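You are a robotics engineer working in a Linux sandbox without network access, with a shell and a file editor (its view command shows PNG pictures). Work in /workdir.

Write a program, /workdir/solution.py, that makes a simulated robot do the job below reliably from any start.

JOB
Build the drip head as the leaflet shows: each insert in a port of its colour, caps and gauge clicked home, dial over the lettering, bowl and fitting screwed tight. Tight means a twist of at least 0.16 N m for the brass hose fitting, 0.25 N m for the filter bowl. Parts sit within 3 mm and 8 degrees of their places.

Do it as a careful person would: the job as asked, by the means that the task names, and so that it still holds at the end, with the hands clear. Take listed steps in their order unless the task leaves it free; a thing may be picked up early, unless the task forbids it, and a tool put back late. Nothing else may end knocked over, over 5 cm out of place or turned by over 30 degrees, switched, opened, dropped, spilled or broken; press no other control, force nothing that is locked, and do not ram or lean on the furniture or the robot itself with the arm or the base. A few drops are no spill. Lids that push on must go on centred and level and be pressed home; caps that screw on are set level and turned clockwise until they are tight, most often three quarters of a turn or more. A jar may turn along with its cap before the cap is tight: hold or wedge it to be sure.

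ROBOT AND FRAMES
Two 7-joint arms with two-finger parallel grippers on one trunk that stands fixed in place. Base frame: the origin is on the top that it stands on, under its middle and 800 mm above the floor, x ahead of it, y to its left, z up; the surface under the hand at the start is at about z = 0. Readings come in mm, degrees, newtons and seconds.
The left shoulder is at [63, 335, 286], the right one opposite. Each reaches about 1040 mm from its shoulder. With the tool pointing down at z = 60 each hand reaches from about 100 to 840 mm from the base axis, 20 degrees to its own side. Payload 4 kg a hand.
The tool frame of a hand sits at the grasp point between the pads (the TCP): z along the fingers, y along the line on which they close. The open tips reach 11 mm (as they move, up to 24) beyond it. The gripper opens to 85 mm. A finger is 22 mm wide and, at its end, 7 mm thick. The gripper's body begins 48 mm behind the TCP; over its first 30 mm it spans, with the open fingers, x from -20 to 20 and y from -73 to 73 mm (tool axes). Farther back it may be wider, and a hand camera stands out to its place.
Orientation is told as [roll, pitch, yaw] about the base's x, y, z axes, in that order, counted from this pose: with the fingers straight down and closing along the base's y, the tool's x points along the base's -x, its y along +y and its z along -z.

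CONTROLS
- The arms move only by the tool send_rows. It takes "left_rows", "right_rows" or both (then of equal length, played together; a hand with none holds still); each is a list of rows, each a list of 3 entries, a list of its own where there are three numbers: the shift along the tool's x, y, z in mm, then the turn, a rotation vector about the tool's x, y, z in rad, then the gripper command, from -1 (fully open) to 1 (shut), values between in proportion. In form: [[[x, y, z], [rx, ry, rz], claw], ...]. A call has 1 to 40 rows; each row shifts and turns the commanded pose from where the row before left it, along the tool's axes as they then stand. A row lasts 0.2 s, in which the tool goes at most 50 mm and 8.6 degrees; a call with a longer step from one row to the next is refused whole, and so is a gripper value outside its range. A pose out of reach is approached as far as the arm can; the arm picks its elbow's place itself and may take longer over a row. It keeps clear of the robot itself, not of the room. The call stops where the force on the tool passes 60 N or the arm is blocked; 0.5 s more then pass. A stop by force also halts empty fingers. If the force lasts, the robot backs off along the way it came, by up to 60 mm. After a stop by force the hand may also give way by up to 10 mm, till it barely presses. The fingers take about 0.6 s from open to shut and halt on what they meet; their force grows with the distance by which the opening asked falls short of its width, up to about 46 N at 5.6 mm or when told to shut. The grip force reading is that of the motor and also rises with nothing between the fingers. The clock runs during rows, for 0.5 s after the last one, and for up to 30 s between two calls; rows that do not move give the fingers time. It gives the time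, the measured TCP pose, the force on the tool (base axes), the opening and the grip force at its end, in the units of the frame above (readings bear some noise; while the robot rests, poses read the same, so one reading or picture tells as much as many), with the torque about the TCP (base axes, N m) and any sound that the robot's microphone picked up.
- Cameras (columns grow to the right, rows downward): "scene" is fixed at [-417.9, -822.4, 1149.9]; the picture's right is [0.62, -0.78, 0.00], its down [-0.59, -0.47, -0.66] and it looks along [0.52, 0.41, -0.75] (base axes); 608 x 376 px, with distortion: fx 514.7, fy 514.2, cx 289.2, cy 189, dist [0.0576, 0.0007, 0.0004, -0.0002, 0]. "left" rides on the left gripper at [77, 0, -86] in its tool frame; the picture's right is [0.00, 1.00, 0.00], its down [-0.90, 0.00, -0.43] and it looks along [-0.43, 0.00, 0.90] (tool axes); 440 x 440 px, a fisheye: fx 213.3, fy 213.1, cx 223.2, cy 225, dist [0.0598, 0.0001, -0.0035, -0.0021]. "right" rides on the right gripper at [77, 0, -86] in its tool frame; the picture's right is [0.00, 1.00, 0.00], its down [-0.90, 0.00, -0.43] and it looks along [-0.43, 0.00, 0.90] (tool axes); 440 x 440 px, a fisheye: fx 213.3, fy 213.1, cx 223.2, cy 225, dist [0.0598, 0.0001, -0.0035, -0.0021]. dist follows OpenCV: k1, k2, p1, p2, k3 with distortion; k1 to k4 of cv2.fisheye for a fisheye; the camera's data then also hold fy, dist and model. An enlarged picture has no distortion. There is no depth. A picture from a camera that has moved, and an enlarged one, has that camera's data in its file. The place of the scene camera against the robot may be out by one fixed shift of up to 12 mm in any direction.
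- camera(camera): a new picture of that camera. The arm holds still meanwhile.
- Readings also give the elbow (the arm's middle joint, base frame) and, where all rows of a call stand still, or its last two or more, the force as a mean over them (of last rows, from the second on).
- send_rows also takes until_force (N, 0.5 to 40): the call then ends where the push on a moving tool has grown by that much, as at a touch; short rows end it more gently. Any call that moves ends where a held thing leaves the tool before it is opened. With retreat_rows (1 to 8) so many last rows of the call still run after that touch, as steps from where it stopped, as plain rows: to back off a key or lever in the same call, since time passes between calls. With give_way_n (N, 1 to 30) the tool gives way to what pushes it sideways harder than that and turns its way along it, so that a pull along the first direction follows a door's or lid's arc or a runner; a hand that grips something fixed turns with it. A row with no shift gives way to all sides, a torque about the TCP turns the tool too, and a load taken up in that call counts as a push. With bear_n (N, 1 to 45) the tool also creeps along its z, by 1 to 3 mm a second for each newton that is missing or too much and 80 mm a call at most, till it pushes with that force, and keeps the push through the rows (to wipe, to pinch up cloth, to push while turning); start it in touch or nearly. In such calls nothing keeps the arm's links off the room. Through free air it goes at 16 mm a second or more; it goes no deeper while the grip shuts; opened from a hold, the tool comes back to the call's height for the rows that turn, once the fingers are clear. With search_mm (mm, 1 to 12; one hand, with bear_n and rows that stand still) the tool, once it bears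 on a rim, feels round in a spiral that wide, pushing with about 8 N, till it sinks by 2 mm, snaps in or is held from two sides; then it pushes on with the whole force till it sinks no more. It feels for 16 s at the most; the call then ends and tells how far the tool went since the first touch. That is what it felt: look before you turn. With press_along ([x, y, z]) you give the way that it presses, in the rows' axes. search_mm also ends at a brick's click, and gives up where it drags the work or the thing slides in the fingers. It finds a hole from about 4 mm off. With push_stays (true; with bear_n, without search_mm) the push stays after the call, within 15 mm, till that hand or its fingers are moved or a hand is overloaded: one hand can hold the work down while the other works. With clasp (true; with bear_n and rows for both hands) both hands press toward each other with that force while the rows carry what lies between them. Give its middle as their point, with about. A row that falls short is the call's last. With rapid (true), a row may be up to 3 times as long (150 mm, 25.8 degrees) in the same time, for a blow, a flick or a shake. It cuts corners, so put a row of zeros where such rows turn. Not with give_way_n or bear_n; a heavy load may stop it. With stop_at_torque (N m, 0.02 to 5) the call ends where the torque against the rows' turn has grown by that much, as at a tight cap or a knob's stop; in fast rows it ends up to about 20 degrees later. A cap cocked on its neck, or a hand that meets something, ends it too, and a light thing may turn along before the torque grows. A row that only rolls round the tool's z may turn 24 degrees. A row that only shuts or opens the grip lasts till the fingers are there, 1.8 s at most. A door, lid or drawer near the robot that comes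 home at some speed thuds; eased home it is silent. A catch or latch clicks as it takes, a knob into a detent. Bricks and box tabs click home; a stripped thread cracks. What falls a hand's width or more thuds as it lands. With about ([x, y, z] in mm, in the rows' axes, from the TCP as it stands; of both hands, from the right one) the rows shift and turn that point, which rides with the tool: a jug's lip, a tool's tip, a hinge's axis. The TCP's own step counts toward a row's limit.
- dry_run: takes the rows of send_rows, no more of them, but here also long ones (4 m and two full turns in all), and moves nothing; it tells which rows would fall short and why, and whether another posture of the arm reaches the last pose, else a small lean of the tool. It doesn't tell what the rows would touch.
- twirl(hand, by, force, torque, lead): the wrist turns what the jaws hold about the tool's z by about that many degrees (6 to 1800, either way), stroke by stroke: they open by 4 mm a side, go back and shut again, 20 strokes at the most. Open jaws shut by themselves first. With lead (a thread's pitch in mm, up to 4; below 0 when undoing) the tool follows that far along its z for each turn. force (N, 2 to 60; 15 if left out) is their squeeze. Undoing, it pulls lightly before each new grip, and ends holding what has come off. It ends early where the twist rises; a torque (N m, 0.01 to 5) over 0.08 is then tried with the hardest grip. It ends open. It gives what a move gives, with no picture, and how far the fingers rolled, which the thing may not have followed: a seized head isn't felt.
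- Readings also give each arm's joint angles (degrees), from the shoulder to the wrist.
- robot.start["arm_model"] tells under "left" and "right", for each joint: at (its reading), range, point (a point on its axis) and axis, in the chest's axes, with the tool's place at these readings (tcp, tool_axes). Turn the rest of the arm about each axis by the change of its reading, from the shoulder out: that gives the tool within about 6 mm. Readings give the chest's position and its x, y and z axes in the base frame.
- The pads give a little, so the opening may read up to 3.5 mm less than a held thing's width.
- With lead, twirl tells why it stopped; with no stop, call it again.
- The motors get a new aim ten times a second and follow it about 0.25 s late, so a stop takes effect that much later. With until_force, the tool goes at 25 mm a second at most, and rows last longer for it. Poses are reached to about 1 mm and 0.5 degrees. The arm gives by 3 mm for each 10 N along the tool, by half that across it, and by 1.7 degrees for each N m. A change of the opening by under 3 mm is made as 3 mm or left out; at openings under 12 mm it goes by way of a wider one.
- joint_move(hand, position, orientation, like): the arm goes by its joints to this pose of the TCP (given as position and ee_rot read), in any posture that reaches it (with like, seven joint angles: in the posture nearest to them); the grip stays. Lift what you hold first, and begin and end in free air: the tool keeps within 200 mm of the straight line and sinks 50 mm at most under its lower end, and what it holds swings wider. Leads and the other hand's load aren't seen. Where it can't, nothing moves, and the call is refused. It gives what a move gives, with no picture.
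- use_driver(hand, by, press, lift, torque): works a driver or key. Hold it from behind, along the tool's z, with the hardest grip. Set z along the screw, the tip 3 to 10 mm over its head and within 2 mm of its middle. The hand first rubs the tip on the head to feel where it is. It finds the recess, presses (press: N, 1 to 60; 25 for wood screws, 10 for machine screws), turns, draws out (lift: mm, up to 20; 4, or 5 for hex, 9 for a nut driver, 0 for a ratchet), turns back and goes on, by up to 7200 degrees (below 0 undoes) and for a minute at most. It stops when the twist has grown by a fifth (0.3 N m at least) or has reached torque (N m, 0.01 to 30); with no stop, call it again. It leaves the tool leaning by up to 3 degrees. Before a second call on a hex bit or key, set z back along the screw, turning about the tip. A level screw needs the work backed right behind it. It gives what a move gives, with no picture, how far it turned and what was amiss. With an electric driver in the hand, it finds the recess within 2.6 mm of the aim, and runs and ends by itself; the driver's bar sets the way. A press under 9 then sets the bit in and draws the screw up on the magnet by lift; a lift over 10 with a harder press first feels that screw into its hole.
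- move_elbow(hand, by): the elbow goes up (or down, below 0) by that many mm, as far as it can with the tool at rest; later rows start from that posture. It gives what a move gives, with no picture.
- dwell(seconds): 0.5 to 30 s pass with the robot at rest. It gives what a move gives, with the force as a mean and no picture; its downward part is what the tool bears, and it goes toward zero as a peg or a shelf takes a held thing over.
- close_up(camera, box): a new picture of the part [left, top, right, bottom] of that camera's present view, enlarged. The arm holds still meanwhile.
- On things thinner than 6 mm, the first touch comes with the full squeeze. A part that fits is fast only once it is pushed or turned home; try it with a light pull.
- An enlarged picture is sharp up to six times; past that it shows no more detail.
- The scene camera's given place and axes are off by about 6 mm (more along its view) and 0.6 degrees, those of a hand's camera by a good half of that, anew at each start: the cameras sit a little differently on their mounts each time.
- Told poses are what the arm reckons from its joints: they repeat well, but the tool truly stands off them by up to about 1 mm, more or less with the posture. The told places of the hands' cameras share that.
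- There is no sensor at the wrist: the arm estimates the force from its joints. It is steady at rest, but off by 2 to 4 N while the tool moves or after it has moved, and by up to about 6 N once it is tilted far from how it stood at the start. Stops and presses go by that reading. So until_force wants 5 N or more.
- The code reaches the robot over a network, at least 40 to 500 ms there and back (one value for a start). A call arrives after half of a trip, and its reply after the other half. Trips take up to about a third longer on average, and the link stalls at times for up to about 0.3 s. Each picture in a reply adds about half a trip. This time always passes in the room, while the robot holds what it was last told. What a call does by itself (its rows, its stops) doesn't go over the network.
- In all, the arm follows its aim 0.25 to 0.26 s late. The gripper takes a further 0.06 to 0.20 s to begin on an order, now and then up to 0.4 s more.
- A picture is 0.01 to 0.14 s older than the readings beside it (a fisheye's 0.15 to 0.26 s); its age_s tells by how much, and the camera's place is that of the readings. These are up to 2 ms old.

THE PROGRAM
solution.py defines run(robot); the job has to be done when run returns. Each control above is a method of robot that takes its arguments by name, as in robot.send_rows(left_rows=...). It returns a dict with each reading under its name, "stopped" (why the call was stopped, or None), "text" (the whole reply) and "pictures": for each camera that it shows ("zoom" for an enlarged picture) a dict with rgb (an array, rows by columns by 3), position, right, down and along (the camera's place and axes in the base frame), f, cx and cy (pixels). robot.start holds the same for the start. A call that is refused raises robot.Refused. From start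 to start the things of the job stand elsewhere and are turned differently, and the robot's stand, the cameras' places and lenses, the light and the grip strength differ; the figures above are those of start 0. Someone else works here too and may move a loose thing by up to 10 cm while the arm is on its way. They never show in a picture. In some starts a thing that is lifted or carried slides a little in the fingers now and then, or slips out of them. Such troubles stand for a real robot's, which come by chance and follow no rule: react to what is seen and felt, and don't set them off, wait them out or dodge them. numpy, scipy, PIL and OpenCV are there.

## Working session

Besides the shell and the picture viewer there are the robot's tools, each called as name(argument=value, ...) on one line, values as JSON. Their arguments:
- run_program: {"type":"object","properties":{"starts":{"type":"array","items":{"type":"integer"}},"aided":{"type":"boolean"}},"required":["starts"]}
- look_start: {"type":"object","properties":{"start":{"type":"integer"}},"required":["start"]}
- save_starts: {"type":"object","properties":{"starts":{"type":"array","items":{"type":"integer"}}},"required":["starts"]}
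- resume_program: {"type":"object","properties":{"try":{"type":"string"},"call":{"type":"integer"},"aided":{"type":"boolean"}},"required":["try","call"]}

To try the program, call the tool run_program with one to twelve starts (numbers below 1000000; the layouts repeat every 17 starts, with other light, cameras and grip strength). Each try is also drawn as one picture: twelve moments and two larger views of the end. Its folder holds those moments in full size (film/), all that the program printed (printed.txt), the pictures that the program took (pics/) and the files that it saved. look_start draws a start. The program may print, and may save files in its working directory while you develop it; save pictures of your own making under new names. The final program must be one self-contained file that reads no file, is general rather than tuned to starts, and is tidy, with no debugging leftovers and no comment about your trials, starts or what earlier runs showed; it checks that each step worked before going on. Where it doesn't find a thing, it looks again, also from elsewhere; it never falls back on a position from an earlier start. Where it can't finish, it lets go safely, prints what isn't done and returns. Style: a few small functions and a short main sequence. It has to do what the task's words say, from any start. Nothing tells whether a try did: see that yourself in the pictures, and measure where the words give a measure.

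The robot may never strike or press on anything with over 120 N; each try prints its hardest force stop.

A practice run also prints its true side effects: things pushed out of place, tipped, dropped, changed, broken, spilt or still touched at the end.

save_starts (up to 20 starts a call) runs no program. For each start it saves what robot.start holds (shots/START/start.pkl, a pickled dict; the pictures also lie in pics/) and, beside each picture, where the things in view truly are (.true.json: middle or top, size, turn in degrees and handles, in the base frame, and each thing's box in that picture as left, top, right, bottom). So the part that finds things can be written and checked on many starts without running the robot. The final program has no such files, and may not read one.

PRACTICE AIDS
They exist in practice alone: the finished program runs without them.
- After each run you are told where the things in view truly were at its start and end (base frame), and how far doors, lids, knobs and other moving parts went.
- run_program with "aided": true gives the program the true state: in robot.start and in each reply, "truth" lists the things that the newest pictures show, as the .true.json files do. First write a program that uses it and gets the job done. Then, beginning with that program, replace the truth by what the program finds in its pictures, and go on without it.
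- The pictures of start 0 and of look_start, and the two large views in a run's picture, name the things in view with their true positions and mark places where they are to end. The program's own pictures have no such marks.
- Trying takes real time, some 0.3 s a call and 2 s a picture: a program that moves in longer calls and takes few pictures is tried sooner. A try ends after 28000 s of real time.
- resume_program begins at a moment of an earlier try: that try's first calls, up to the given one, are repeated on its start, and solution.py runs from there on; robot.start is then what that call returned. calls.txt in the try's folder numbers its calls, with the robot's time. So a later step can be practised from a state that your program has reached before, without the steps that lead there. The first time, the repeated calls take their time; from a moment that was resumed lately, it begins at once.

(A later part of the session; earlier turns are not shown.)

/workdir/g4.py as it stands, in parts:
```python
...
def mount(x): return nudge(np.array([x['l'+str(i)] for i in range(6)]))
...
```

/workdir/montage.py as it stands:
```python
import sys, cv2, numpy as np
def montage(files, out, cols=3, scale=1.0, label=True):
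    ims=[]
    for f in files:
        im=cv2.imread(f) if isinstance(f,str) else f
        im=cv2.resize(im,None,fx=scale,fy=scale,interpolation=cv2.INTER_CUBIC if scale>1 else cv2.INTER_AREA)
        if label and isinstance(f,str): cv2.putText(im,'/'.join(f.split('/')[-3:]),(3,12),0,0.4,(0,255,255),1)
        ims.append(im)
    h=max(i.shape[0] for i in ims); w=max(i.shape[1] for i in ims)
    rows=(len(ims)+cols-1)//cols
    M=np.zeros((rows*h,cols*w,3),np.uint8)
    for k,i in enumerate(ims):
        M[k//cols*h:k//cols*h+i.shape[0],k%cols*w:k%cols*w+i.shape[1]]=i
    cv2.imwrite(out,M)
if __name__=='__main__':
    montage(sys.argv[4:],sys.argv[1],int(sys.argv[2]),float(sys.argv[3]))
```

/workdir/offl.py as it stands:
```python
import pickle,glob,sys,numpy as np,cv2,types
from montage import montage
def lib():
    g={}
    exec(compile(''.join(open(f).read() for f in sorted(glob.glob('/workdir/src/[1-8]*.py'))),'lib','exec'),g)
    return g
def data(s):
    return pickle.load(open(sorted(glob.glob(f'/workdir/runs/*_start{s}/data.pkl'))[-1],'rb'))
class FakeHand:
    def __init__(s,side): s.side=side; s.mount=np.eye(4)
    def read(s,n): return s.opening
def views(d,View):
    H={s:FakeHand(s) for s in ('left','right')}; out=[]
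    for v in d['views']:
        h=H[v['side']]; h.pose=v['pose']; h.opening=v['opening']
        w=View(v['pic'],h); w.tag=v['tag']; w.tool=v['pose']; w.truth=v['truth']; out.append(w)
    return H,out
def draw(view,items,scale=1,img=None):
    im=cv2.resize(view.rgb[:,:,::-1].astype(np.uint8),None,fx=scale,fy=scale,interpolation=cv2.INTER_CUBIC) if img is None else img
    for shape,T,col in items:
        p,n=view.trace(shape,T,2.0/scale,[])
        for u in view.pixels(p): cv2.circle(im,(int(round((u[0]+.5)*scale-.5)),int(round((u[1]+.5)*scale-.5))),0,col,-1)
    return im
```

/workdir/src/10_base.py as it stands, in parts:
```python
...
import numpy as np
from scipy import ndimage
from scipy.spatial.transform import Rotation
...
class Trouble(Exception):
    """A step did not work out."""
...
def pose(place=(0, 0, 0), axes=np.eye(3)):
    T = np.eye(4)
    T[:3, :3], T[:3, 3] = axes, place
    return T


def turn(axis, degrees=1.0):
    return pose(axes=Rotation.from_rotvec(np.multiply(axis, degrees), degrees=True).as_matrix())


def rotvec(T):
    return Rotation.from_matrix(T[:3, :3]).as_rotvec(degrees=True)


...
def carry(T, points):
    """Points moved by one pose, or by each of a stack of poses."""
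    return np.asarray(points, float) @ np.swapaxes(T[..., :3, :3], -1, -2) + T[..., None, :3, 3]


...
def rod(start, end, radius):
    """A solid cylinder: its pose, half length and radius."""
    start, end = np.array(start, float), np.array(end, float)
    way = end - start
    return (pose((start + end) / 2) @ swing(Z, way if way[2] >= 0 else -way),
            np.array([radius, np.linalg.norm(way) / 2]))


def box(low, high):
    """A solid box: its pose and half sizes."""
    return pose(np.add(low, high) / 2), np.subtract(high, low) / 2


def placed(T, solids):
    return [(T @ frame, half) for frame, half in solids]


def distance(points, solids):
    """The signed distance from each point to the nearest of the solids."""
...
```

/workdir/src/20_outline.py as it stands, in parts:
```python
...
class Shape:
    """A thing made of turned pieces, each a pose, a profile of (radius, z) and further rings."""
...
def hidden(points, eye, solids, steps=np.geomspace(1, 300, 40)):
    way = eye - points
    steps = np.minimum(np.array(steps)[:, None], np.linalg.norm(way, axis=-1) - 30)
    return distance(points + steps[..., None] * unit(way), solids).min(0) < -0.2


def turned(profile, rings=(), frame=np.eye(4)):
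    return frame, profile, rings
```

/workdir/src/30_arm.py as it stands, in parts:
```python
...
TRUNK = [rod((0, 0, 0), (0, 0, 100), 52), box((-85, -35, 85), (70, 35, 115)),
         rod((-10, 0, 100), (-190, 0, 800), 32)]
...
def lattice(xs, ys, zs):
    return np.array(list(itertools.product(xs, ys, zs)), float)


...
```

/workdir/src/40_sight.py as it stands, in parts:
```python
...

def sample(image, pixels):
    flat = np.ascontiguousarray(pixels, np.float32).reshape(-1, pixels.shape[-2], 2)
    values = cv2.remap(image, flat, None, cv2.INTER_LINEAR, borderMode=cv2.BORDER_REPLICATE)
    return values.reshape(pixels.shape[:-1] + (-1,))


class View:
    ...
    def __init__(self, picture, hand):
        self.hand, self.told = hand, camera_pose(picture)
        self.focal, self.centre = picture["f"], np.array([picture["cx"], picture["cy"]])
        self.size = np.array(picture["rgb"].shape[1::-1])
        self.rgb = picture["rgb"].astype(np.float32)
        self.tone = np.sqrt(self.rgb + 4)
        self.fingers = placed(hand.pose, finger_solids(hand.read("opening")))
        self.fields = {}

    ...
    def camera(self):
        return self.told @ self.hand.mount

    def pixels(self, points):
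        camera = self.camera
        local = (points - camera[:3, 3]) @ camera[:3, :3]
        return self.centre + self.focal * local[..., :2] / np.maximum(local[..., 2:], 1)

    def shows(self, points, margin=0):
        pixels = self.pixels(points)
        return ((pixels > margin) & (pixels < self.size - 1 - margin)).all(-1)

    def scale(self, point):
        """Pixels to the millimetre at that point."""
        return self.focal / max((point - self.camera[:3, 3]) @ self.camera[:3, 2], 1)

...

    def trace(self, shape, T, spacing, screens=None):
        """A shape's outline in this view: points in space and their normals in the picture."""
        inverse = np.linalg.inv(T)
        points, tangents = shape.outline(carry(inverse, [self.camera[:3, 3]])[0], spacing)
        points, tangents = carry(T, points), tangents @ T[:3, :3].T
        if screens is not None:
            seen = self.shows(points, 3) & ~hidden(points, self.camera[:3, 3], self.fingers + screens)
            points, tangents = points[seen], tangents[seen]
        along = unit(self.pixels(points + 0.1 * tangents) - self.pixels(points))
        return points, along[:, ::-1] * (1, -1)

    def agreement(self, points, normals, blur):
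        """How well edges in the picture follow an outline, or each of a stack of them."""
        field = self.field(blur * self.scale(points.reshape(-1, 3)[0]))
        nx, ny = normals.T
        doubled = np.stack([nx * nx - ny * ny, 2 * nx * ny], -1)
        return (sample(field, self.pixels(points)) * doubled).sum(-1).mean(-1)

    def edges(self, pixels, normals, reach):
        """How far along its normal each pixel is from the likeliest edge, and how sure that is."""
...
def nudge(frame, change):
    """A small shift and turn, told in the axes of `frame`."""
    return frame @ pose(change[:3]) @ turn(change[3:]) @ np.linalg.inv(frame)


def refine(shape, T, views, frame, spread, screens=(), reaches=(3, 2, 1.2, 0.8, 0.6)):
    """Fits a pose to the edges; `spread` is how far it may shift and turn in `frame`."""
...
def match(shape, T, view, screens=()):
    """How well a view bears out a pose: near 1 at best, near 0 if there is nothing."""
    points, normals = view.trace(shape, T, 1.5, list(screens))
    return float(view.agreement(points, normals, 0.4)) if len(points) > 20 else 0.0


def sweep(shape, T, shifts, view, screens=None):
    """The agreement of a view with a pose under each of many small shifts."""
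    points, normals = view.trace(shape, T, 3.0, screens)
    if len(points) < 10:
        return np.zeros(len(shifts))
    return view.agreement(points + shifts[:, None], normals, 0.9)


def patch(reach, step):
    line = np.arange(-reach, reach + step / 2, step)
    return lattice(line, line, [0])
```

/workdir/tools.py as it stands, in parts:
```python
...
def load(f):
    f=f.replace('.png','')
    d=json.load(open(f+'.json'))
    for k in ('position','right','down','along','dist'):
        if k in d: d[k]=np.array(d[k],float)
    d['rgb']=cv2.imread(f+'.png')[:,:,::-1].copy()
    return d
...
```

View /workdir/v/a.png

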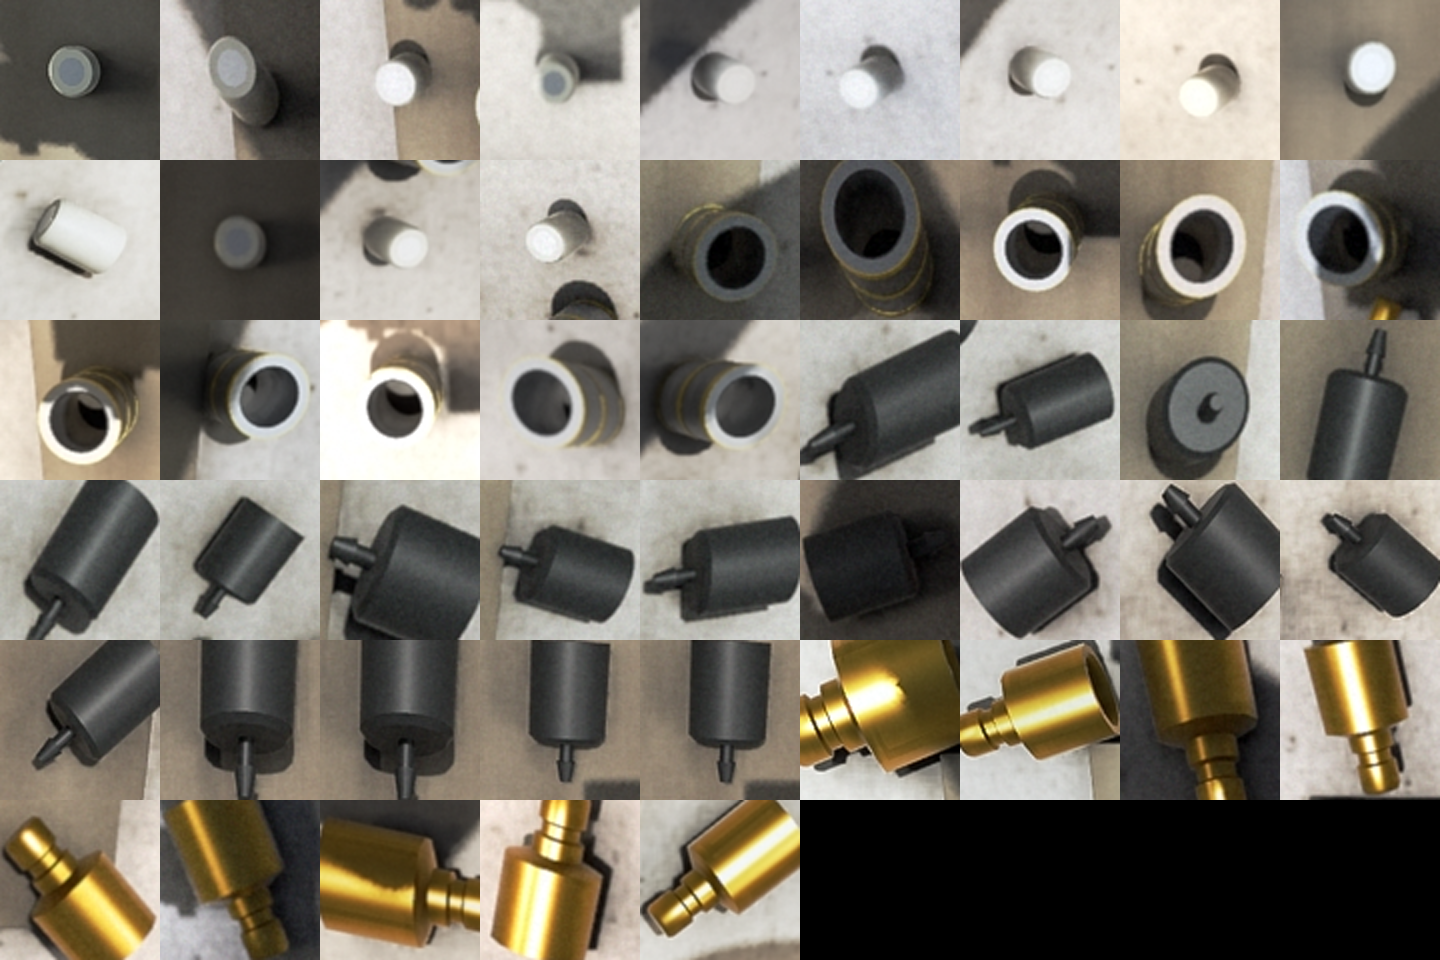

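```bash
cd /workdir && cat > src/50_world.py <<'E'


# ---------------------------------------------------------------- the kit and the bench

GREY = None
HUES = {"red": 2, "green": 127, "blue": 221}


class Kind:
    """A sort of part. `middle` is the height of its body's middle; a colour is hue, saturation."""

    def __init__(self, name, count, colour, middle, *pieces):
        self.name, self.count, self.colour, self.middle = name, count, colour, middle
        self.shape = Shape(*pieces)
        self.radius = pieces[0][1][0][0]
        self.height = max(carry(frame, [z * Z + r * X for r, z in profile])[:, 2].max()
                          for frame, profile, _ in pieces)
        self.marks = lattice((-0.4 * self.radius, 0.4 * self.radius), (-0.4 * self.radius, 0.4 * self.radius),
                             middle + np.array([-0.4, 0.4]) * min(middle, self.height - middle))

    def standing(self, heading=0.0):
        return turn(Z, heading)

    def lying(self, heading):
        """On its side with its middle over the origin and its top toward the heading."""
        lift = 10 if self is GAUGE else self.radius
        return turn(Z, heading + 180) @ pose(lift * Z) @ turn(Y, -90) @ pose(-self.middle * Z)

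    def rests(self):
        """The ways in which it can be at rest, as far as its outline tells them apart."""
        if self is SEAL:
            return [self.standing()]
        standing = np.arange(0, 180, 20) if self is GAUGE else [0]
        lying = np.arange(0, 360 if self in (CAP, FITTING, BOWL, GAUGE) else 180, 15)
        return [self.standing(h) for h in standing] + [self.lying(h) for h in lying]


SEAL = Kind("seal", 1, (17, 0.45), 3, turned([(27, 0), (27, 6)], [(20.3, 6)]))
SEAL.marks = np.array([turn(Z, a)[:3, 0] * 23.6 + 6 * Z for a in range(0, 360, 45)])
STRAINER = Kind("strainer", 1, GREY, 14, turned([(8, 0), (8, 26.8), (6.8, 28)]))
SCREEN = Kind("screen", 1, GREY, 25, turned([(13.45, 0), (13.45, 50)], [(10, 0), (10, 50)]))
FITTING = Kind("fitting", 1, (43, 0.5), 16, turned(
    [(16.7, 0), (16.7, 32), (8, 32), (8, 41.8), (6.3, 44), (8, 46.7), (8, 56.3), (6.8, 58)]))
BOWL = Kind("bowl", 1, (183, 0.25), 37, turned([(26.65, 0), (25.8, 71), (23.3, 75.5)], [(21.5, 0)]))
INSERTS = {name: Kind(f"{name} insert", 2, (hue, 0.22), 14, turned([(7, 0), (7, 27.1), (6.1, 28)]))
           for name, hue in HUES.items()}
CAP = Kind("cap", 6, GREY, 16.5, turned(
    [(14, 0), (14, 30.9), (12, 33), (2.4, 33), (2.4, 39.6), (3.3, 39.6), (2, 47)]))
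GAUGE = Kind("gauge", 1, GREY, 49,
             turned([(22, -10), (22, 10)], frame=pose(49 * Z) @ turn(Y, -90)),
             turned([(5, 0), (5, 15), (7, 15), (7, 27)]))
KINDS = [SEAL, STRAINER, SCREEN, FITTING, BOWL, *INSERTS.values(), CAP, GAUGE]

# The manifold's frame has its origin on the table under the gauge's socket and y toward the inlet.
DECK = 49.0
PORTS = lattice((-25, 25), (-147.5, -97.5, -47.5), [0])
SOCKET, BOSS, INLET = lattice([0], (0, 76.3, 146.3), [0])
PORT = [(10.6, DECK), (10.6, 63.2)], [(8.15, 63.2), (14.5, DECK), (18.6, DECK)]
MANIFOLD = Shape(
    *[turned(*PORT, pose(port)) for port in PORTS],
    turned([(9.9, DECK), (9.9, 65.4)], [(6.1, 65.4)], pose(SOCKET)),
    turned([(19.5, DECK), (19.5, 65.7), (18, 67.6), (8.85, 67.6), (8.85, 84.4)], (), pose(BOSS)),
    turned([(11.5, DECK), (11.5, 63.5)], [(9.3, 63.5)], pose(INLET)))
E
cat > src/55_find.py <<'E'


def scan(shape, rests, spots, views, screens):
    """For each spot, the best agreement of the views with any of the rests there, and which."""
    sums, counts = np.zeros((len(rests), len(spots))), np.zeros(len(spots))
    cells = spots[:, :2] // 90 @ (1, 100)
    for cell in np.unique(cells):
        inside = np.flatnonzero(cells == cell)
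        middle = spots[inside].mean(0)
        for view in views:
            seen = inside[view.shows(spots[inside] + 25 * Z, 10)]
            if len(seen):
                seen = seen[~hidden(spots[seen] + 25 * Z, view.camera[:3, 3], screens)]
            if len(seen):
                counts[seen] += 1
                sums[:, seen] += [sweep(shape, pose(middle) @ rest, spots[seen] - middle, view, 1.4)
                                  for rest in rests]
    return sums.max(0) / (counts + 0.3), sums.argmax(0)


def peaks(spots, scores, count, apart):
    """The indices of the best spots that lie apart from one another."""
    scores, found = scores.copy(), []
    while len(found) < count and scores.max(initial=0) > 0:
        found.append(scores.argmax())
        scores[np.linalg.norm(spots[:, :2] - spots[found[-1], :2], axis=1) < apart] = 0
    return found
E
python3 - <<'E'
s=open('/workdir/src/40_sight.py').read()
s=s.replace('''def sweep(shape, T, shifts, view, screens=None):
    """The agreement of a view with a pose under each of many small shifts."""
    points, normals = view.trace(shape, T, 3.0, screens)
    if len(points) < 10:
        return np.zeros(len(shifts))
    return view.agreement(points + shifts[:, None], normals, 0.9)
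''','''def sweep(shape, T, shifts, view, blur, screens=None):
    """The agreement of a view with a pose under each of many small shifts."""
    points, normals = view.trace(shape, T, 3 * blur, screens)
    if len(points) < 10:
        return np.zeros(len(shifts))
    return view.agreement(points + shifts[:, None], normals, blur)
''')
s=s.replace("cv2.INTER_LINEAR, borderMode=cv2.BORDER_REPLICATE)","cv2.INTER_LINEAR, borderMode=border)").replace("def sample(image, pixels):","def sample(image, pixels, border=cv2.BORDER_REPLICATE):")
s=s.replace("(sample(field, self.pixels(points)) * doubled)","(sample(field, self.pixels(points), cv2.BORDER_CONSTANT) * doubled)")
open('/workdir/src/40_sight.py','w').write(s)
E
cat > t1.py <<'E'
from offl import *
import time
globals().update(lib())
for s in range(9):
    d=data(s); H,V=views(d,View); t=time.time()
    spots=lattice(np.arange(100,500,2.5),np.arange(-850,600,2.5),[0])
    sc,_=scan(Shape(turned(*PORT)),[np.eye(4)],spots,V[:20],[])
    pk=peaks(spots,sc,9,25)
    print(s,round(time.time()-t,1),[(int(spots[i,0]),int(spots[i,1]-d['sy']+304),round(float(sc[i]),2)) for i in pk])
E
python3 t1.py
```

```text
0 2.4 [(272, -46, 0.79), (272, -96, 0.77), (322, -146, 0.77), (272, -143, 0.7), (322, -46, 0.69), (300, 79, 0.67), (322, -96, 0.65), (375, 306, 0.64), (297, 151, 0.57)]
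1 2.3 [(270, -151, 0.78), (270, -51, 0.77), (270, -101, 0.73), (320, -103, 0.73), (320, -51, 0.7), (375, 304, 0.66), (320, -151, 0.66), (297, 71, 0.64), (297, 144, 0.63)]
2 2.4 [(275, -143, 0.76), (325, -93, 0.75), (275, -46, 0.75), (277, -93, 0.72), (325, -143, 0.71), (325, -46, 0.69), (300, 149, 0.65), (220, 126, 0.58), (300, 81, 0.56)]
3 2.3 [(272, -51, 0.78), (272, -101, 0.77), (322, -151, 0.76), (300, 144, 0.69), (272, -151, 0.69), (322, -51, 0.66), (300, 74, 0.66), (322, -101, 0.65), (377, 304, 0.57)]
4 2.4 [(275, -103, 0.79), (325, -151, 0.76), (275, -51, 0.76), (275, -151, 0.75), (300, 144, 0.69), (325, -101, 0.66), (322, -53, 0.65), (300, 74, 0.59), (380, 299, 0.55)]
5 2.3 [(270, -101, 0.8), (320, -51, 0.78), (270, -51, 0.77), (270, -151, 0.77), (297, 141, 0.74), (320, -101, 0.7), (295, -3, 0.67), (322, -151, 0.66), (372, 304, 0.62)]
6 2.3 [(272, -151, 0.78), (272, -51, 0.78), (272, -98, 0.75), (320, -101, 0.74), (320, -151, 0.71), (297, 144, 0.7), (322, -51, 0.68), (297, 76, 0.61), (297, -3, 0.6)]
7 2.3 [(277, -101, 0.81), (277, -148, 0.73), (327, -98, 0.69), (327, -151, 0.69), (297, 146, 0.68), (325, -48, 0.61), (300, 1, 0.59), (275, -48, 0.57), (297, 76, 0.57)]
8 2.3 [(275, -98, 0.8), (325, -48, 0.79), (275, -48, 0.78), (275, -148, 0.76), (300, 144, 0.72), (325, -98, 0.69), (325, -151, 0.69), (300, -3, 0.66), (377, 304, 0.65)]
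```

```bash
cd /workdir && sed -i 's/^from scipy import ndimage$/from scipy import ndimage, optimize/' src/10_base.py && cat >> src/55_find.py <<'E'


def find_manifold(views):
    """The pose under which all nine round features of the manifold lie on round edges."""
    xs, ys = np.arange(100, 500, 2.5), np.arange(-850, 600, 2.5)
    spots = lattice(xs, ys, [0])
    scores = scan(Shape(turned(*PORT)), [np.eye(4)], spots, views, [])[0]
    guesses = np.array([pose(spots[i]) @ turn(Z, heading) @ pose(-port) for port in PORTS
                        for i in peaks(spots, scores, 4, 25) for heading in range(360)])
    cells = (carry(guesses, [*PORTS, SOCKET, BOSS, INLET]) - spots[0])[..., :2] / 2.5
    means = ndimage.map_coordinates(scores.reshape(len(xs), -1), cells.T, order=1).mean(0)
    return guesses[means.argmax()] if means.max() > 0.4 else None


def shifted(shape, tries, views, reach, screens=()):
    """The best of some poses, each shifted about by up to `reach`."""
    shifts = patch(reach, 1.0)
    scores = np.array([sum(sweep(shape, T, shifts, view, 0.8, list(screens)) for view in views)
                       for T in tries])
    which, where = np.unravel_index(scores.argmax(), scores.shape)
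    return pose(shifts[where]) @ tries[which]


def fit_mount(hand, views, manifold):
    """Corrects a camera's mount so that its views agree about the manifold's pose."""
    corners, seen = lattice((-25, 25), (-60, 60), [58]), []
    for view in views:
        centre = carry(np.linalg.inv(manifold), [view.target(58)])[0] * Y
        frame = manifold @ pose(centre + 58 * Z)
        fit = shifted(MANIFOLD, [nudge(frame, (0, 0, 0, 0, 0, a)) @ manifold for a in (-2, 0, 2)], [view], 12)
        fit = refine(MANIFOLD, fit, [view], frame, (5, 5, 5, 1, 1, 2))
        if match(MANIFOLD, fit, view) > 0.4:
            seen.append((view, corners + centre, view.pixels(carry(fit, corners + centre))))
    if len(seen) < 4:
        raise Trouble(f"the {hand.side} camera does not make out the manifold")

    def misses(guess):
        hand.mount = nudge(np.eye(4), guess[:6])
        T = manifold @ nudge(np.eye(4), (guess[6], guess[7], 0, 0, 0, guess[8]))
        gaps = [(view.pixels(carry(T, points)) - pixels).ravel() / view.scale(T[:3, 3] + points[0] * 0)
                for view, points, pixels in seen]
        return np.concatenate(gaps + [guess[:6] / (20, 20, 20, 2, 2, 2)])

    found = optimize.least_squares(misses, np.zeros(9), loss="soft_l1", f_scale=0.3)
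    hand.residual = misses(found.x)
    return manifold @ nudge(np.eye(4), (found.x[6], found.x[7], 0, 0, 0, found.x[8]))
E
python3 - <<'E'
s=open('/workdir/src/40_sight.py').read()
s=s.replace('''    def scale(self, point):''','''    def target(self, height):
        """The point at that height in the middle of the picture."""
        ray = self.camera[:3, :3] @ [*((self.size / 2 - self.centre) / self.focal), 1]
        return self.camera[:3, 3] + ray * (height - self.camera[2, 3]) / ray[2]

    def scale(self, point):''')
open('/workdir/src/40_sight.py','w').write(s)
s=open('/workdir/src/55_find.py').read()
s=s.replace("view.scale(T[:3, 3] + points[0] * 0)","view.scale(view.target(58))")
open('/workdir/src/55_find.py','w').write(s)
E
cat > t2.py <<'E'
from offl import *
import time
globals().update(lib())
np.set_printoptions(suppress=True,linewidth=200)
def calib(s,quiet=False):
    d=data(s); H,V=views(d,View); t=time.time()
    M=find_manifold(V[:20])
    if not quiet: print(s,M[:3,3].round(1)-[0,d['sy']-304,0],rotvec(M).round(1))
    for side,h in H.items():
        vs=[v for v in V if v.hand is h and v.tag=='calib']
        far=[v for v in V[:20] if v.hand is h and v.shows(carry(M,[*PORTS,SOCKET,BOSS,INLET])+55*Z,15).sum()>=4]
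        M1=fit_mount(h,vs+far[:3],M)
        r=h.residual[:-6].reshape(-1,8)
        if not quiet: print('  ',side,h.mount[:3,3].round(1),rotvec(h.mount).round(2),'M',(M1[:2,3]-[0,d['sy']-304]).round(2),rotvec(M1)[2].round(2),'res',np.sqrt((r**2).mean(1)).round(2),'match',[round(match(MANIFOLD,M1,v),2) for v in vs],round(time.time()-t,1))
    return d,H,V,M1
if __name__=='__main__':
    for s in range(9): calib(s)
E
python3 t2.py
```

```text
0 [297.5   1.5   0. ] [0. 0. 0.]
   left [ 0.7 -0.5  2.9] [-0.28  0.13  0.05] M [297.83  -0.89] -0.32 res [0.17 0.06 0.06 0.11] match [0.83, 0.78, 0.8, 0.82] 4.9
   right [-1.5 -3.2  0.2] [-0.06  0.27  0.  ] M [298.04   0.29] -0.02 res [0.05 0.07 0.08 0.1  0.11 0.09 0.15] match [0.88, 0.82, 0.83, 0.86] 9.4
1 [296.7  -4.    0. ] [ 0.  0. -1.]
   left [ 3.3  2.6 -0.5] [ 0.1  -0.37 -0.23] M [297.79  -1.44] -0.03 res [0.14 0.15 0.14 0.29] match [0.83, 0.76, 0.77, 0.8] 4.6
   right [-1.1 -0.8  5.2] [-0.08 -0.38  0.33] M [298.25  -2.  ] -0.26 res [0.14 0.08 0.16 0.18 0.09 0.03 0.09] match [0.89, 0.86, 0.89, 0.89] 9.0
2 [300.   4.   0.] [0. 0. 0.]
   left [ 0.3 -0.5  6.8] [-0.01  0.01  0.  ] M [297.75  -0.59] 0.13 res [0.15 0.14 0.09 0.1 ] match [0.8, 0.76, 0.78, 0.74] 5.0
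   right [ 2.3  0.5 -5.8] [ 0.25 -0.15  0.18] M [299.31  -0.91] -0.07 res [0.15 0.07 0.11 0.14 0.17 0.05 0.07] match [0.8, 0.85, 0.83, 0.83] 9.7
3 [297.5  -3.5   0. ] [0. 0. 0.]
   left [0.8 1.4 0.9] [0.9  0.15 0.03] M [297.84  -1.88] -0.13 res [0.19 1.04 0.36 0.23] match [0.69, 0.56, 0.63, 0.67] 4.7
   right [1.7 0.1 2.1] [-0.19 -0.05 -0.29] M [297.29  -0.66] 0.06 res [0.07 0.12 0.12 0.13 0.18 0.12 0.65] match [0.88, 0.84, 0.84, 0.85] 9.0
4 [300.   -3.5   0. ] [0. 0. 0.]
   left [ 0.1 -3.7  2.2] [ 0.07 -0.64 -0.21] M [298.04  -1.03] -0.37 res [0.17 0.4  0.09 0.21] match [0.81, 0.74, 0.79, 0.82] 4.7
   right [1.3 3.5 1.9] [ 0.02  0.1  -0.09] M [297.19  -0.35] 0.1 res [0.11 0.09 0.07 0.09 0.11 0.11 0.24] match [0.87, 0.84, 0.85, 0.85] 9.1
5 [295.   -3.5   0. ] [0. 0. 0.]
   left [-1.2 -1.3  3.8] [-0.36  0.19  0.08] M [297.25   0.6 ] 0.03 res [0.14 0.15 0.1  0.09] match [0.81, 0.76, 0.79, 0.77] 4.9
   right [-1.1  1.2  3.4] [-0.06 -0.19 -0.05] M [297.7   -1.05] -0.08 res [0.07 0.08 0.09 0.08 0.12 0.09 0.11] match [0.86, 0.83, 0.85, 0.87] 9.4
6 [297.5  -3.5   0. ] [0. 0. 0.]
   left [-0.4 -1.1  2.1] [-0.23  0.04 -0.02] M [298.32  -0.67] -0.1 res [0.09 0.11 0.1  0.12] match [0.83, 0.79, 0.81, 0.77] 4.8
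   right [ 1.2  1.2 -3.9] [-0.43 -0.35 -0.11] M [297.83  -0.57] -0.15 res [0.15 0.09 0.04 0.07 0.07 0.05 0.14] match [0.83, 0.86, 0.85, 0.85] 9.6
7 [300.8  -1.5   0. ] [0. 0. 1.]
   left [ 3.   1.6 -5.1] [-0.6  -0.44 -0.18] M [298.59  -1.07] 0.44 res [1.36 0.43 0.15 0.29] match [0.74, 0.77, 0.76, 0.81] 5.2
   right [2.  2.  0.6] [ 0.09  0.39 -0.01] M [298.47  -0.55] 0.07 res [0.04 0.07 0.04 0.08 0.12 0.18] match [0.89, 0.87, 0.87, 0.86] 9.5
8 [300.  -1.   0.] [0. 0. 0.]
   left [-0.1  0.   3.8] [-0.19 -0.17 -0.06] M [298.09  -1.21] 0.12 res [0.13 0.11 0.06 0.12] match [0.79, 0.77, 0.8, 0.77] 5.1
   right [ 1.1 -0.7  1.5] [-0.16  0.15 -0.22] M [298.46  -0.2 ] 0.01 res [0.06 0.07 0.07 0.07 0.09 0.12 0.18] match [0.86, 0.83, 0.85, 0.87] 9.7
```

```bash
cd /workdir && cat > t3.py <<'E'
from t2 import *
d,H,V,M=calib(7,True)
ims=[]
for v in V[:20]:
    if v.shows(carry(M,[(-33,-421,z) for z in (0,100,200)]),0).any():
        im=v.rgb[:,:,::-1].astype(np.uint8).copy(); ims.append(im); print(carry(np.linalg.inv(M),[v.camera[:3,3]]).round())
im=cv2.imread('shots/7/pics/000_scene.png'); ims.append(cv2.resize(im[100:320,200:420],(440,440),interpolation=cv2.INTER_CUBIC))
im=cv2.imread('shots/9/pics/000_scene.png'); ims.append(cv2.resize(im[100:320,200:420],(440,440),interpolation=cv2.INTER_CUBIC))
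montage(ims,'v/a.png',4,0.85)
E
python3 t3.py
```

```text
[[ -20. -388.  415.]]
[[ -20. -388.  415.]]
[[ -21. -538.  415.]]
[[ -21. -538.  415.]]
```

View /workdir/v/a.png

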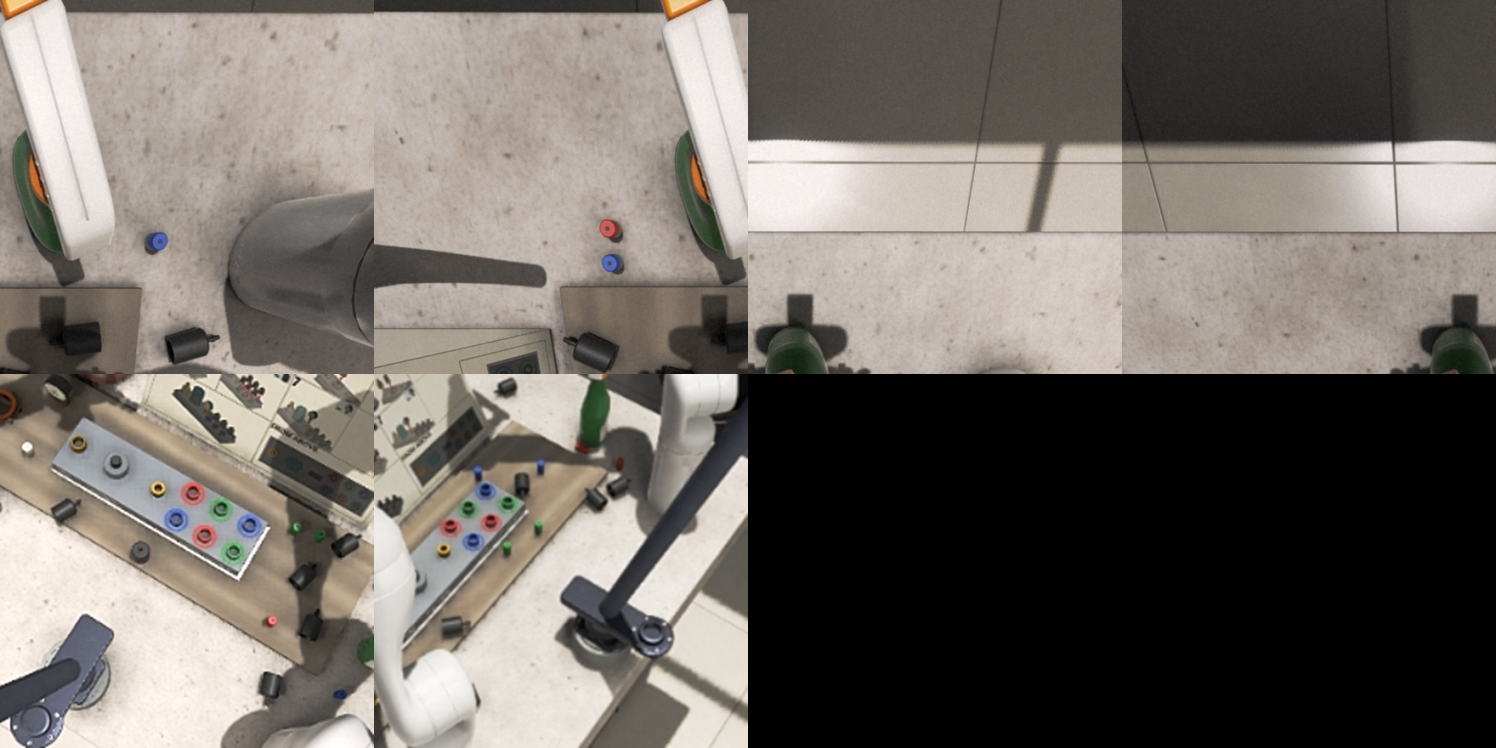

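```bash
cd /workdir && cat > t3.py <<'E'
from t2 import *
import pickle
C={}
for s in range(9):
    d,H,V,M=calib(s,True); C[s]=({k:h.mount for k,h in H.items()},M)
pickle.dump(C,open('calib.pkl','wb'))
E
python3 t3.py; cat >> offl.py <<'E'
def calibrated(s,View):
    d=data(s); H,V=views(d,View); m,M=pickle.load(open('/workdir/calib.pkl','rb'))[s]
    for k in H: H[k].mount=m[k]
    return d,H,V,M
E
cat > t3.py <<'E'
from offl import *
globals().update(lib())
ims=[];seen=set()
for s in (0,1,2,5,7):
    d,H,V,M=calibrated(s,View)
    for v in V[:20:2]:
        if v.shows(carry(M,[(-33,-421,z) for z in (0,100,200)]),0).any():
            c=carry(np.linalg.inv(M),[v.camera[:3,3]])[0]
            key=round(c[1]/50)
            if key in seen: continue
            seen.add(key)
            im=cv2.resize(v.rgb[:,:,::-1].astype(np.uint8),None,fx=1.15,fy=1.15)
            F=M@pose((-34,-421,0))@turn(Z,17)
            for z,a,b,o in ((0,22,40,0),(60,22,40,0),(110,20,33,0),(150,14,14,0)):
                t=np.radians(np.arange(0,360,10)); P=np.stack([a*np.cos(t),b*np.sin(t)+o,0*t+z],-1)
                for u in v.pixels(carry(F,P))*1.15: cv2.circle(im,(int(u[0]),int(u[1])),1,(0,255,255) if z in(0,110) else (255,0,255),-1)
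            P=carry(F,[(-15,35,215),(15,35,215),(15,-85,215),(-15,-85,215)])
            cv2.polylines(im,[(v.pixels(P)*1.15).astype(np.int32)],True,(0,0,255))
            cv2.putText(im,str(c.round()),(5,15),0,0.5,(0,255,255)); ims.append((key,im))
ims.sort(key=lambda a:a[0])
montage([i for _,i in ims],'v/a.png',3,1); print(len(ims))
E
python3 t3.py
```

```text
6
```

View /workdir/v/a.png

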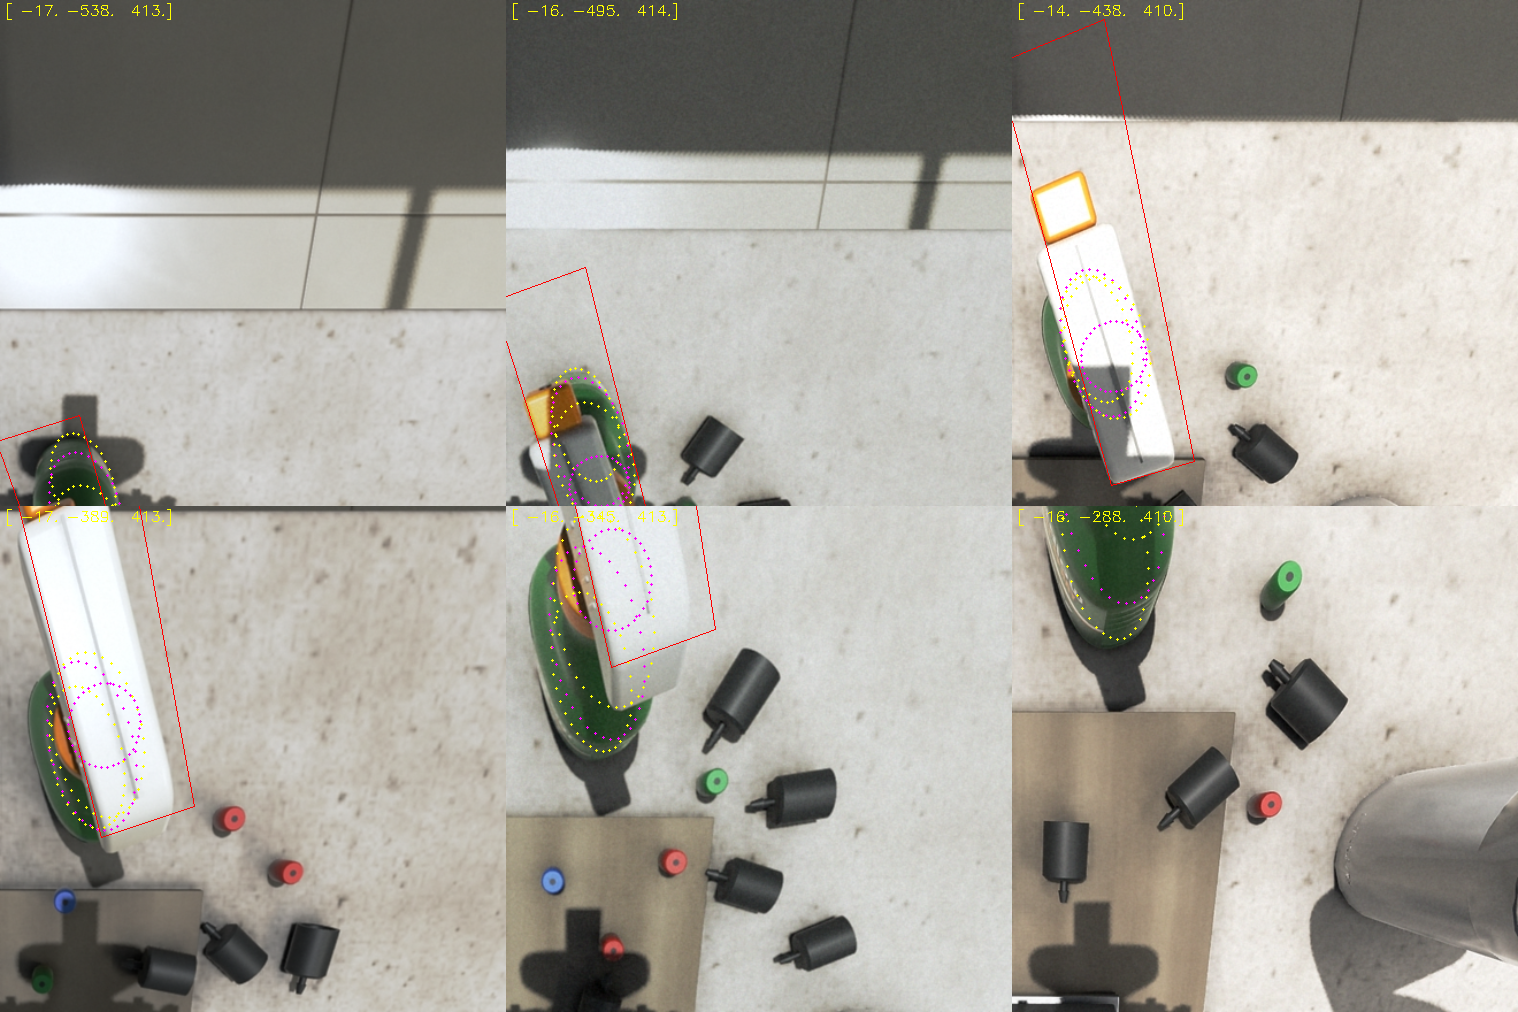

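```bash
cd /workdir && cat >> src/50_world.py <<'E'

# What parts can rest on, and what stands about, in the manifold's frame.
TABLE = box((-520, -590, -100), (700, 1200, 0))
BOARD = box((-112.5, -351, 0), (107.5, 356, 13))
BLOCK = box((-48, -173, 0), (48, 173, DECK))
RAILS = box((-15, 273, 0), (15, 336, 21))
FLOORS = [TABLE, BOARD, BLOCK, RAILS]
HOLDER = rod((64.5, 226, 0), (64.5, 226, 30), 15)
SPRAYER = placed(pose((-30, -421, 0)) @ turn(Z, 17), [
    rod((0, -18, 0), (0, -18, 120), 25), rod((0, 18, 0), (0, 18, 120), 25),
    box((-16, -62, 120), (16, 20, 160)), box((-16, -62, 155), (16, 42, 218))])
LEAFLET = placed(pose((120, 0, 0)) @ turn(Y, 27), [box((0, -325, -10), (150, 110, 310))])
BAGS = [box((108, 130, 0), (300, 400, 300)), box((88, 352, 0), (300, 520, 200))]
TOOLS = [rod((16, 564, 0), (16, 564, 60), 42), box((-135, 470, 0), (-40, 760, 45))]
SCENERY = SPRAYER + LEAFLET + BAGS + TOOLS


def ground(points, floors):
    """The points, put down on the highest of the floors beneath them."""
    points = np.array(points, float) * (1, 1, 0)
    for frame, half in floors:
        top = frame[2, 3] + half[2]
        over = distance(points * (1, 1, 0) + (top - 0.01) * Z, [(frame, half)]) < 0
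        points[over, 2] = np.maximum(points[over, 2], top)
    return points
E
python3 - <<'E'
s=open('/workdir/src/40_sight.py').read()
s=s.replace('''    def trace(self, shape''','''    def tint(self, points, colour):
        """How like a colour the picture is at the points, from 0 to 1; None stands for grey."""
        rgb = sample(self.soft, self.pixels(points))
        hue = cv2.cvtColor(rgb.reshape(1, -1, 3), cv2.COLOR_RGB2HSV)[0, :, 0].reshape(rgb.shape[:-1])
        saturation = np.ptp(rgb, axis=-1) / (rgb.max(-1) + 12)
        if colour is None:
            return np.clip((0.3 - saturation) / 0.12, 0, 1)
        off = np.abs((hue - colour[0] + 180) % 360 - 180)
        return np.clip((26 - off) / 12, 0, 1) * np.clip(2 * saturation / colour[1] - 1, 0, 1)

    def trace(self, shape''')
s=s.replace('''        self.tone = np.sqrt(self.rgb + 4)
''','''        self.soft = cv2.GaussianBlur(self.rgb, (0, 0), 1.5)
        self.tone = np.sqrt(self.rgb + 4)
''')
open('/workdir/src/40_sight.py','w').write(s)
s=open('/workdir/src/55_find.py').read()
a=s.index('def fit_mount')
s=s[:a]+'''def fit_mount(hand, views, manifold):
    """Corrects a camera's mount so that its views agree about the manifold's pose."""
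    guess, centre = np.zeros(9), carry(np.linalg.inv(manifold), [views[0].target(58)])[0] * Y + 58 * Z
    corners = centre + lattice((-25, 25), (-60, 60), [0])

    def adopt(guess):
        hand.mount = nudge(np.eye(4), guess[:6])
        return nudge(manifold @ pose(centre), (*guess[6:8], 0, 0, 0, guess[8])) @ manifold

    def misses(guess):
        points = carry(adopt(guess), corners)
        gaps = [(view.pixels(points) - pixels).ravel() / view.scale(points[0]) for view, pixels in seen]
        return np.concatenate(gaps + [guess[:6] / (20, 20, 20, 1, 1, 1)])

    for reach, slack in ((12, 5), (1, 0.5)):
        T, seen = adopt(guess), []
        frame = T @ pose(centre)
        for view in views:
            fit = shifted(MANIFOLD, [nudge(frame, a * np.eye(6)[5]) @ T for a in (-slack / 4, 0, slack / 4)],
                          [view], reach)
            fit = refine(MANIFOLD, fit, [view], frame, slack * np.array([1, 1, 1, 0.2, 0.2, 0.4]))
            if match(MANIFOLD, fit, view) > 0.4:
                seen.append((view, view.pixels(carry(fit, corners))))
        if len(seen) < 3:
            raise Trouble(f"the {hand.side} camera does not make out the manifold")
        guess = optimize.least_squares(misses, guess, loss="soft_l1", f_scale=0.3).x
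    hand.residual = misses(guess)
    return adopt(guess)


class Part:
    """A part, where it is, and how sure that is."""

    def __init__(self, kind, T, score=1.0):
        self.kind, self.pose, self.score = kind, T, score

    @property
    def centre(self):
        return carry(self.pose, [self.kind.middle * Z])[0]

    @property
    def stands(self):
        return self.pose[2, 2] > 0.8

    @property
    def solids(self):
        return placed(self.pose, self.kind.shape.solids)

    def overlaps(self, other):
        return min(distance(carry(a.pose, a.kind.marks), b.solids).min()
                   for a, b in ((self, other), (other, self))) < 0.5


def likeness(kind, T, views, screens):
    """How well the views bear out a part at that pose, in outline and colour."""
    scores, weights = [0], [0.1]
    for view in views:
        points, normals = view.trace(kind.shape, T, 1.5, screens)
        if len(points) > 20:
            colour = view.tint(carry(T, kind.marks), kind.colour).mean()
            scores.append(view.agreement(points, normals, 0.4) * min(1, 0.2 + 1.3 * colour))
            weights.append(len(points) / len(view.trace(kind.shape, T, 1.5)[0]))
    return np.average(scores, weights=weights)


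def fit_resting(kind, T, views, screens, reach, turns):
    """A part near that pose, fitted as one that rests on something level."""
    frame = pose(carry(T, [kind.middle * Z])[0])
    is_round = T[2, 2] > 0.8 and kind is not GAUGE
    tries = [T] if is_round else [nudge(frame, a * np.eye(6)[5]) @ T for a in turns]
    T = shifted(kind.shape, tries, views, reach, screens)
    frame = pose(carry(T, [kind.middle * Z])[0])
    lean = 0.2 if T[2, 2] > 0.8 else 1.0
    T = refine(kind.shape, T, views, frame, (3, 3, 0.2, lean, lean, 5), screens, (2, 1.2, 0.8, 0.6))
    return Part(kind, T, likeness(kind, T, views, screens))


def candidates(kind, spots, views, screens):
    """The likeliest places of a kind of part among the spots, each fitted to the views."""
    if kind.colour:
        marks = (spots[:, None] + (kind.marks if kind is SEAL else lattice([0], [0], (8, 16, 24))))
        spots = spots[sum(view.shows(marks) * view.tint(marks, kind.colour) for view in views).mean(1) > 0.3]
    rests = kind.rests()
    scores, which = scan(kind.shape, rests, spots, views, screens)
    found = []
    for i in peaks(spots, scores, 2 * kind.count + 6, 10):
        near = [view for view in views if view.shows(spots[i] + 25 * Z)]
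        found.append(fit_resting(kind, pose(spots[i]) @ rests[which[i]], near, screens, 3, (-8, 0, 8)))
        found[-1].coarse = scores[i]
    return found
'''
open('/workdir/src/55_find.py','w').write(s)
E
cat > t4.py <<'E'
from offl import *
import time
globals().update(lib())
np.set_printoptions(suppress=True,linewidth=200)
NAMES={'red flow insert':'red insert','green flow insert':'green insert','blue flow insert':'blue insert','inlet strainer':'strainer','orange seal':'seal','filter screen':'screen','barbed cap':'cap','brass hose fitting':'fitting'}
for s in map(int,sys.argv[1:]):
    d,H,V,M=calibrated(s,View); V=V[:20]; t=time.time()
    screens=placed(M,SCENERY+[BLOCK]+MANIFOLD.solids)+TRUNK
    spots=ground(carry(M,lattice(np.arange(-240,220,3),np.arange(-520,520,3),[0])),placed(M,[TABLE,BOARD,RAILS]))
    spots=spots[distance(spots+10*Z,screens)>5]
    print('start',s,len(spots))
    for kind in KINDS:
        t=time.time()
        F=sorted(candidates(kind,spots,V,screens),key=lambda p:-p.score)
        tru=[np.array(x['centre']) for x in d['truth'] if NAMES[x['name']]==kind.name]
        out=[]
        for p in F[:kind.count+3]:
            c=carry(p.pose,[kind.height/2*Z])[0]
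            e=min([np.linalg.norm(c-x) for x in tru],default=-1)
            out.append(f"{p.score:.2f}/{p.coarse:.2f}{'' if p.stands else '_'}"+(f"[{e:.1f}]" if 0<=e<6 else f"({c[0]:.0f},{c[1]:.0f})"))
        print(' ',kind.name,f'{time.time()-t:.0f}s',' '.join(out))
E
python3 t4.py 0 6
```

```text
start 0 36518Traceback (most recent call last):
  File "/workdir/t4.py", line 14, in <module>
    F=sorted(candidates(kind,spots,V,screens),key=lambda p:-p.score)
             ~~~~~~~~~~^^^^^^^^^^^^^^^^^^^^^^
  File "lib", line 708, in candidates
  File "lib", line 708, in <genexpr>
  File "lib", line 401, in tint
  File "lib", line 350, in sample
cv2.error: OpenCV(4.12.0) /io/opencv/modules/imgproc/src/imgwarp.cpp:1713: error: (-215:Assertion failed) dst.cols < SHRT_MAX && dst.rows < SHRT_MAX && src.cols < SHRT_MAX && src.rows < SHRT_MAX in function 'remap'
```

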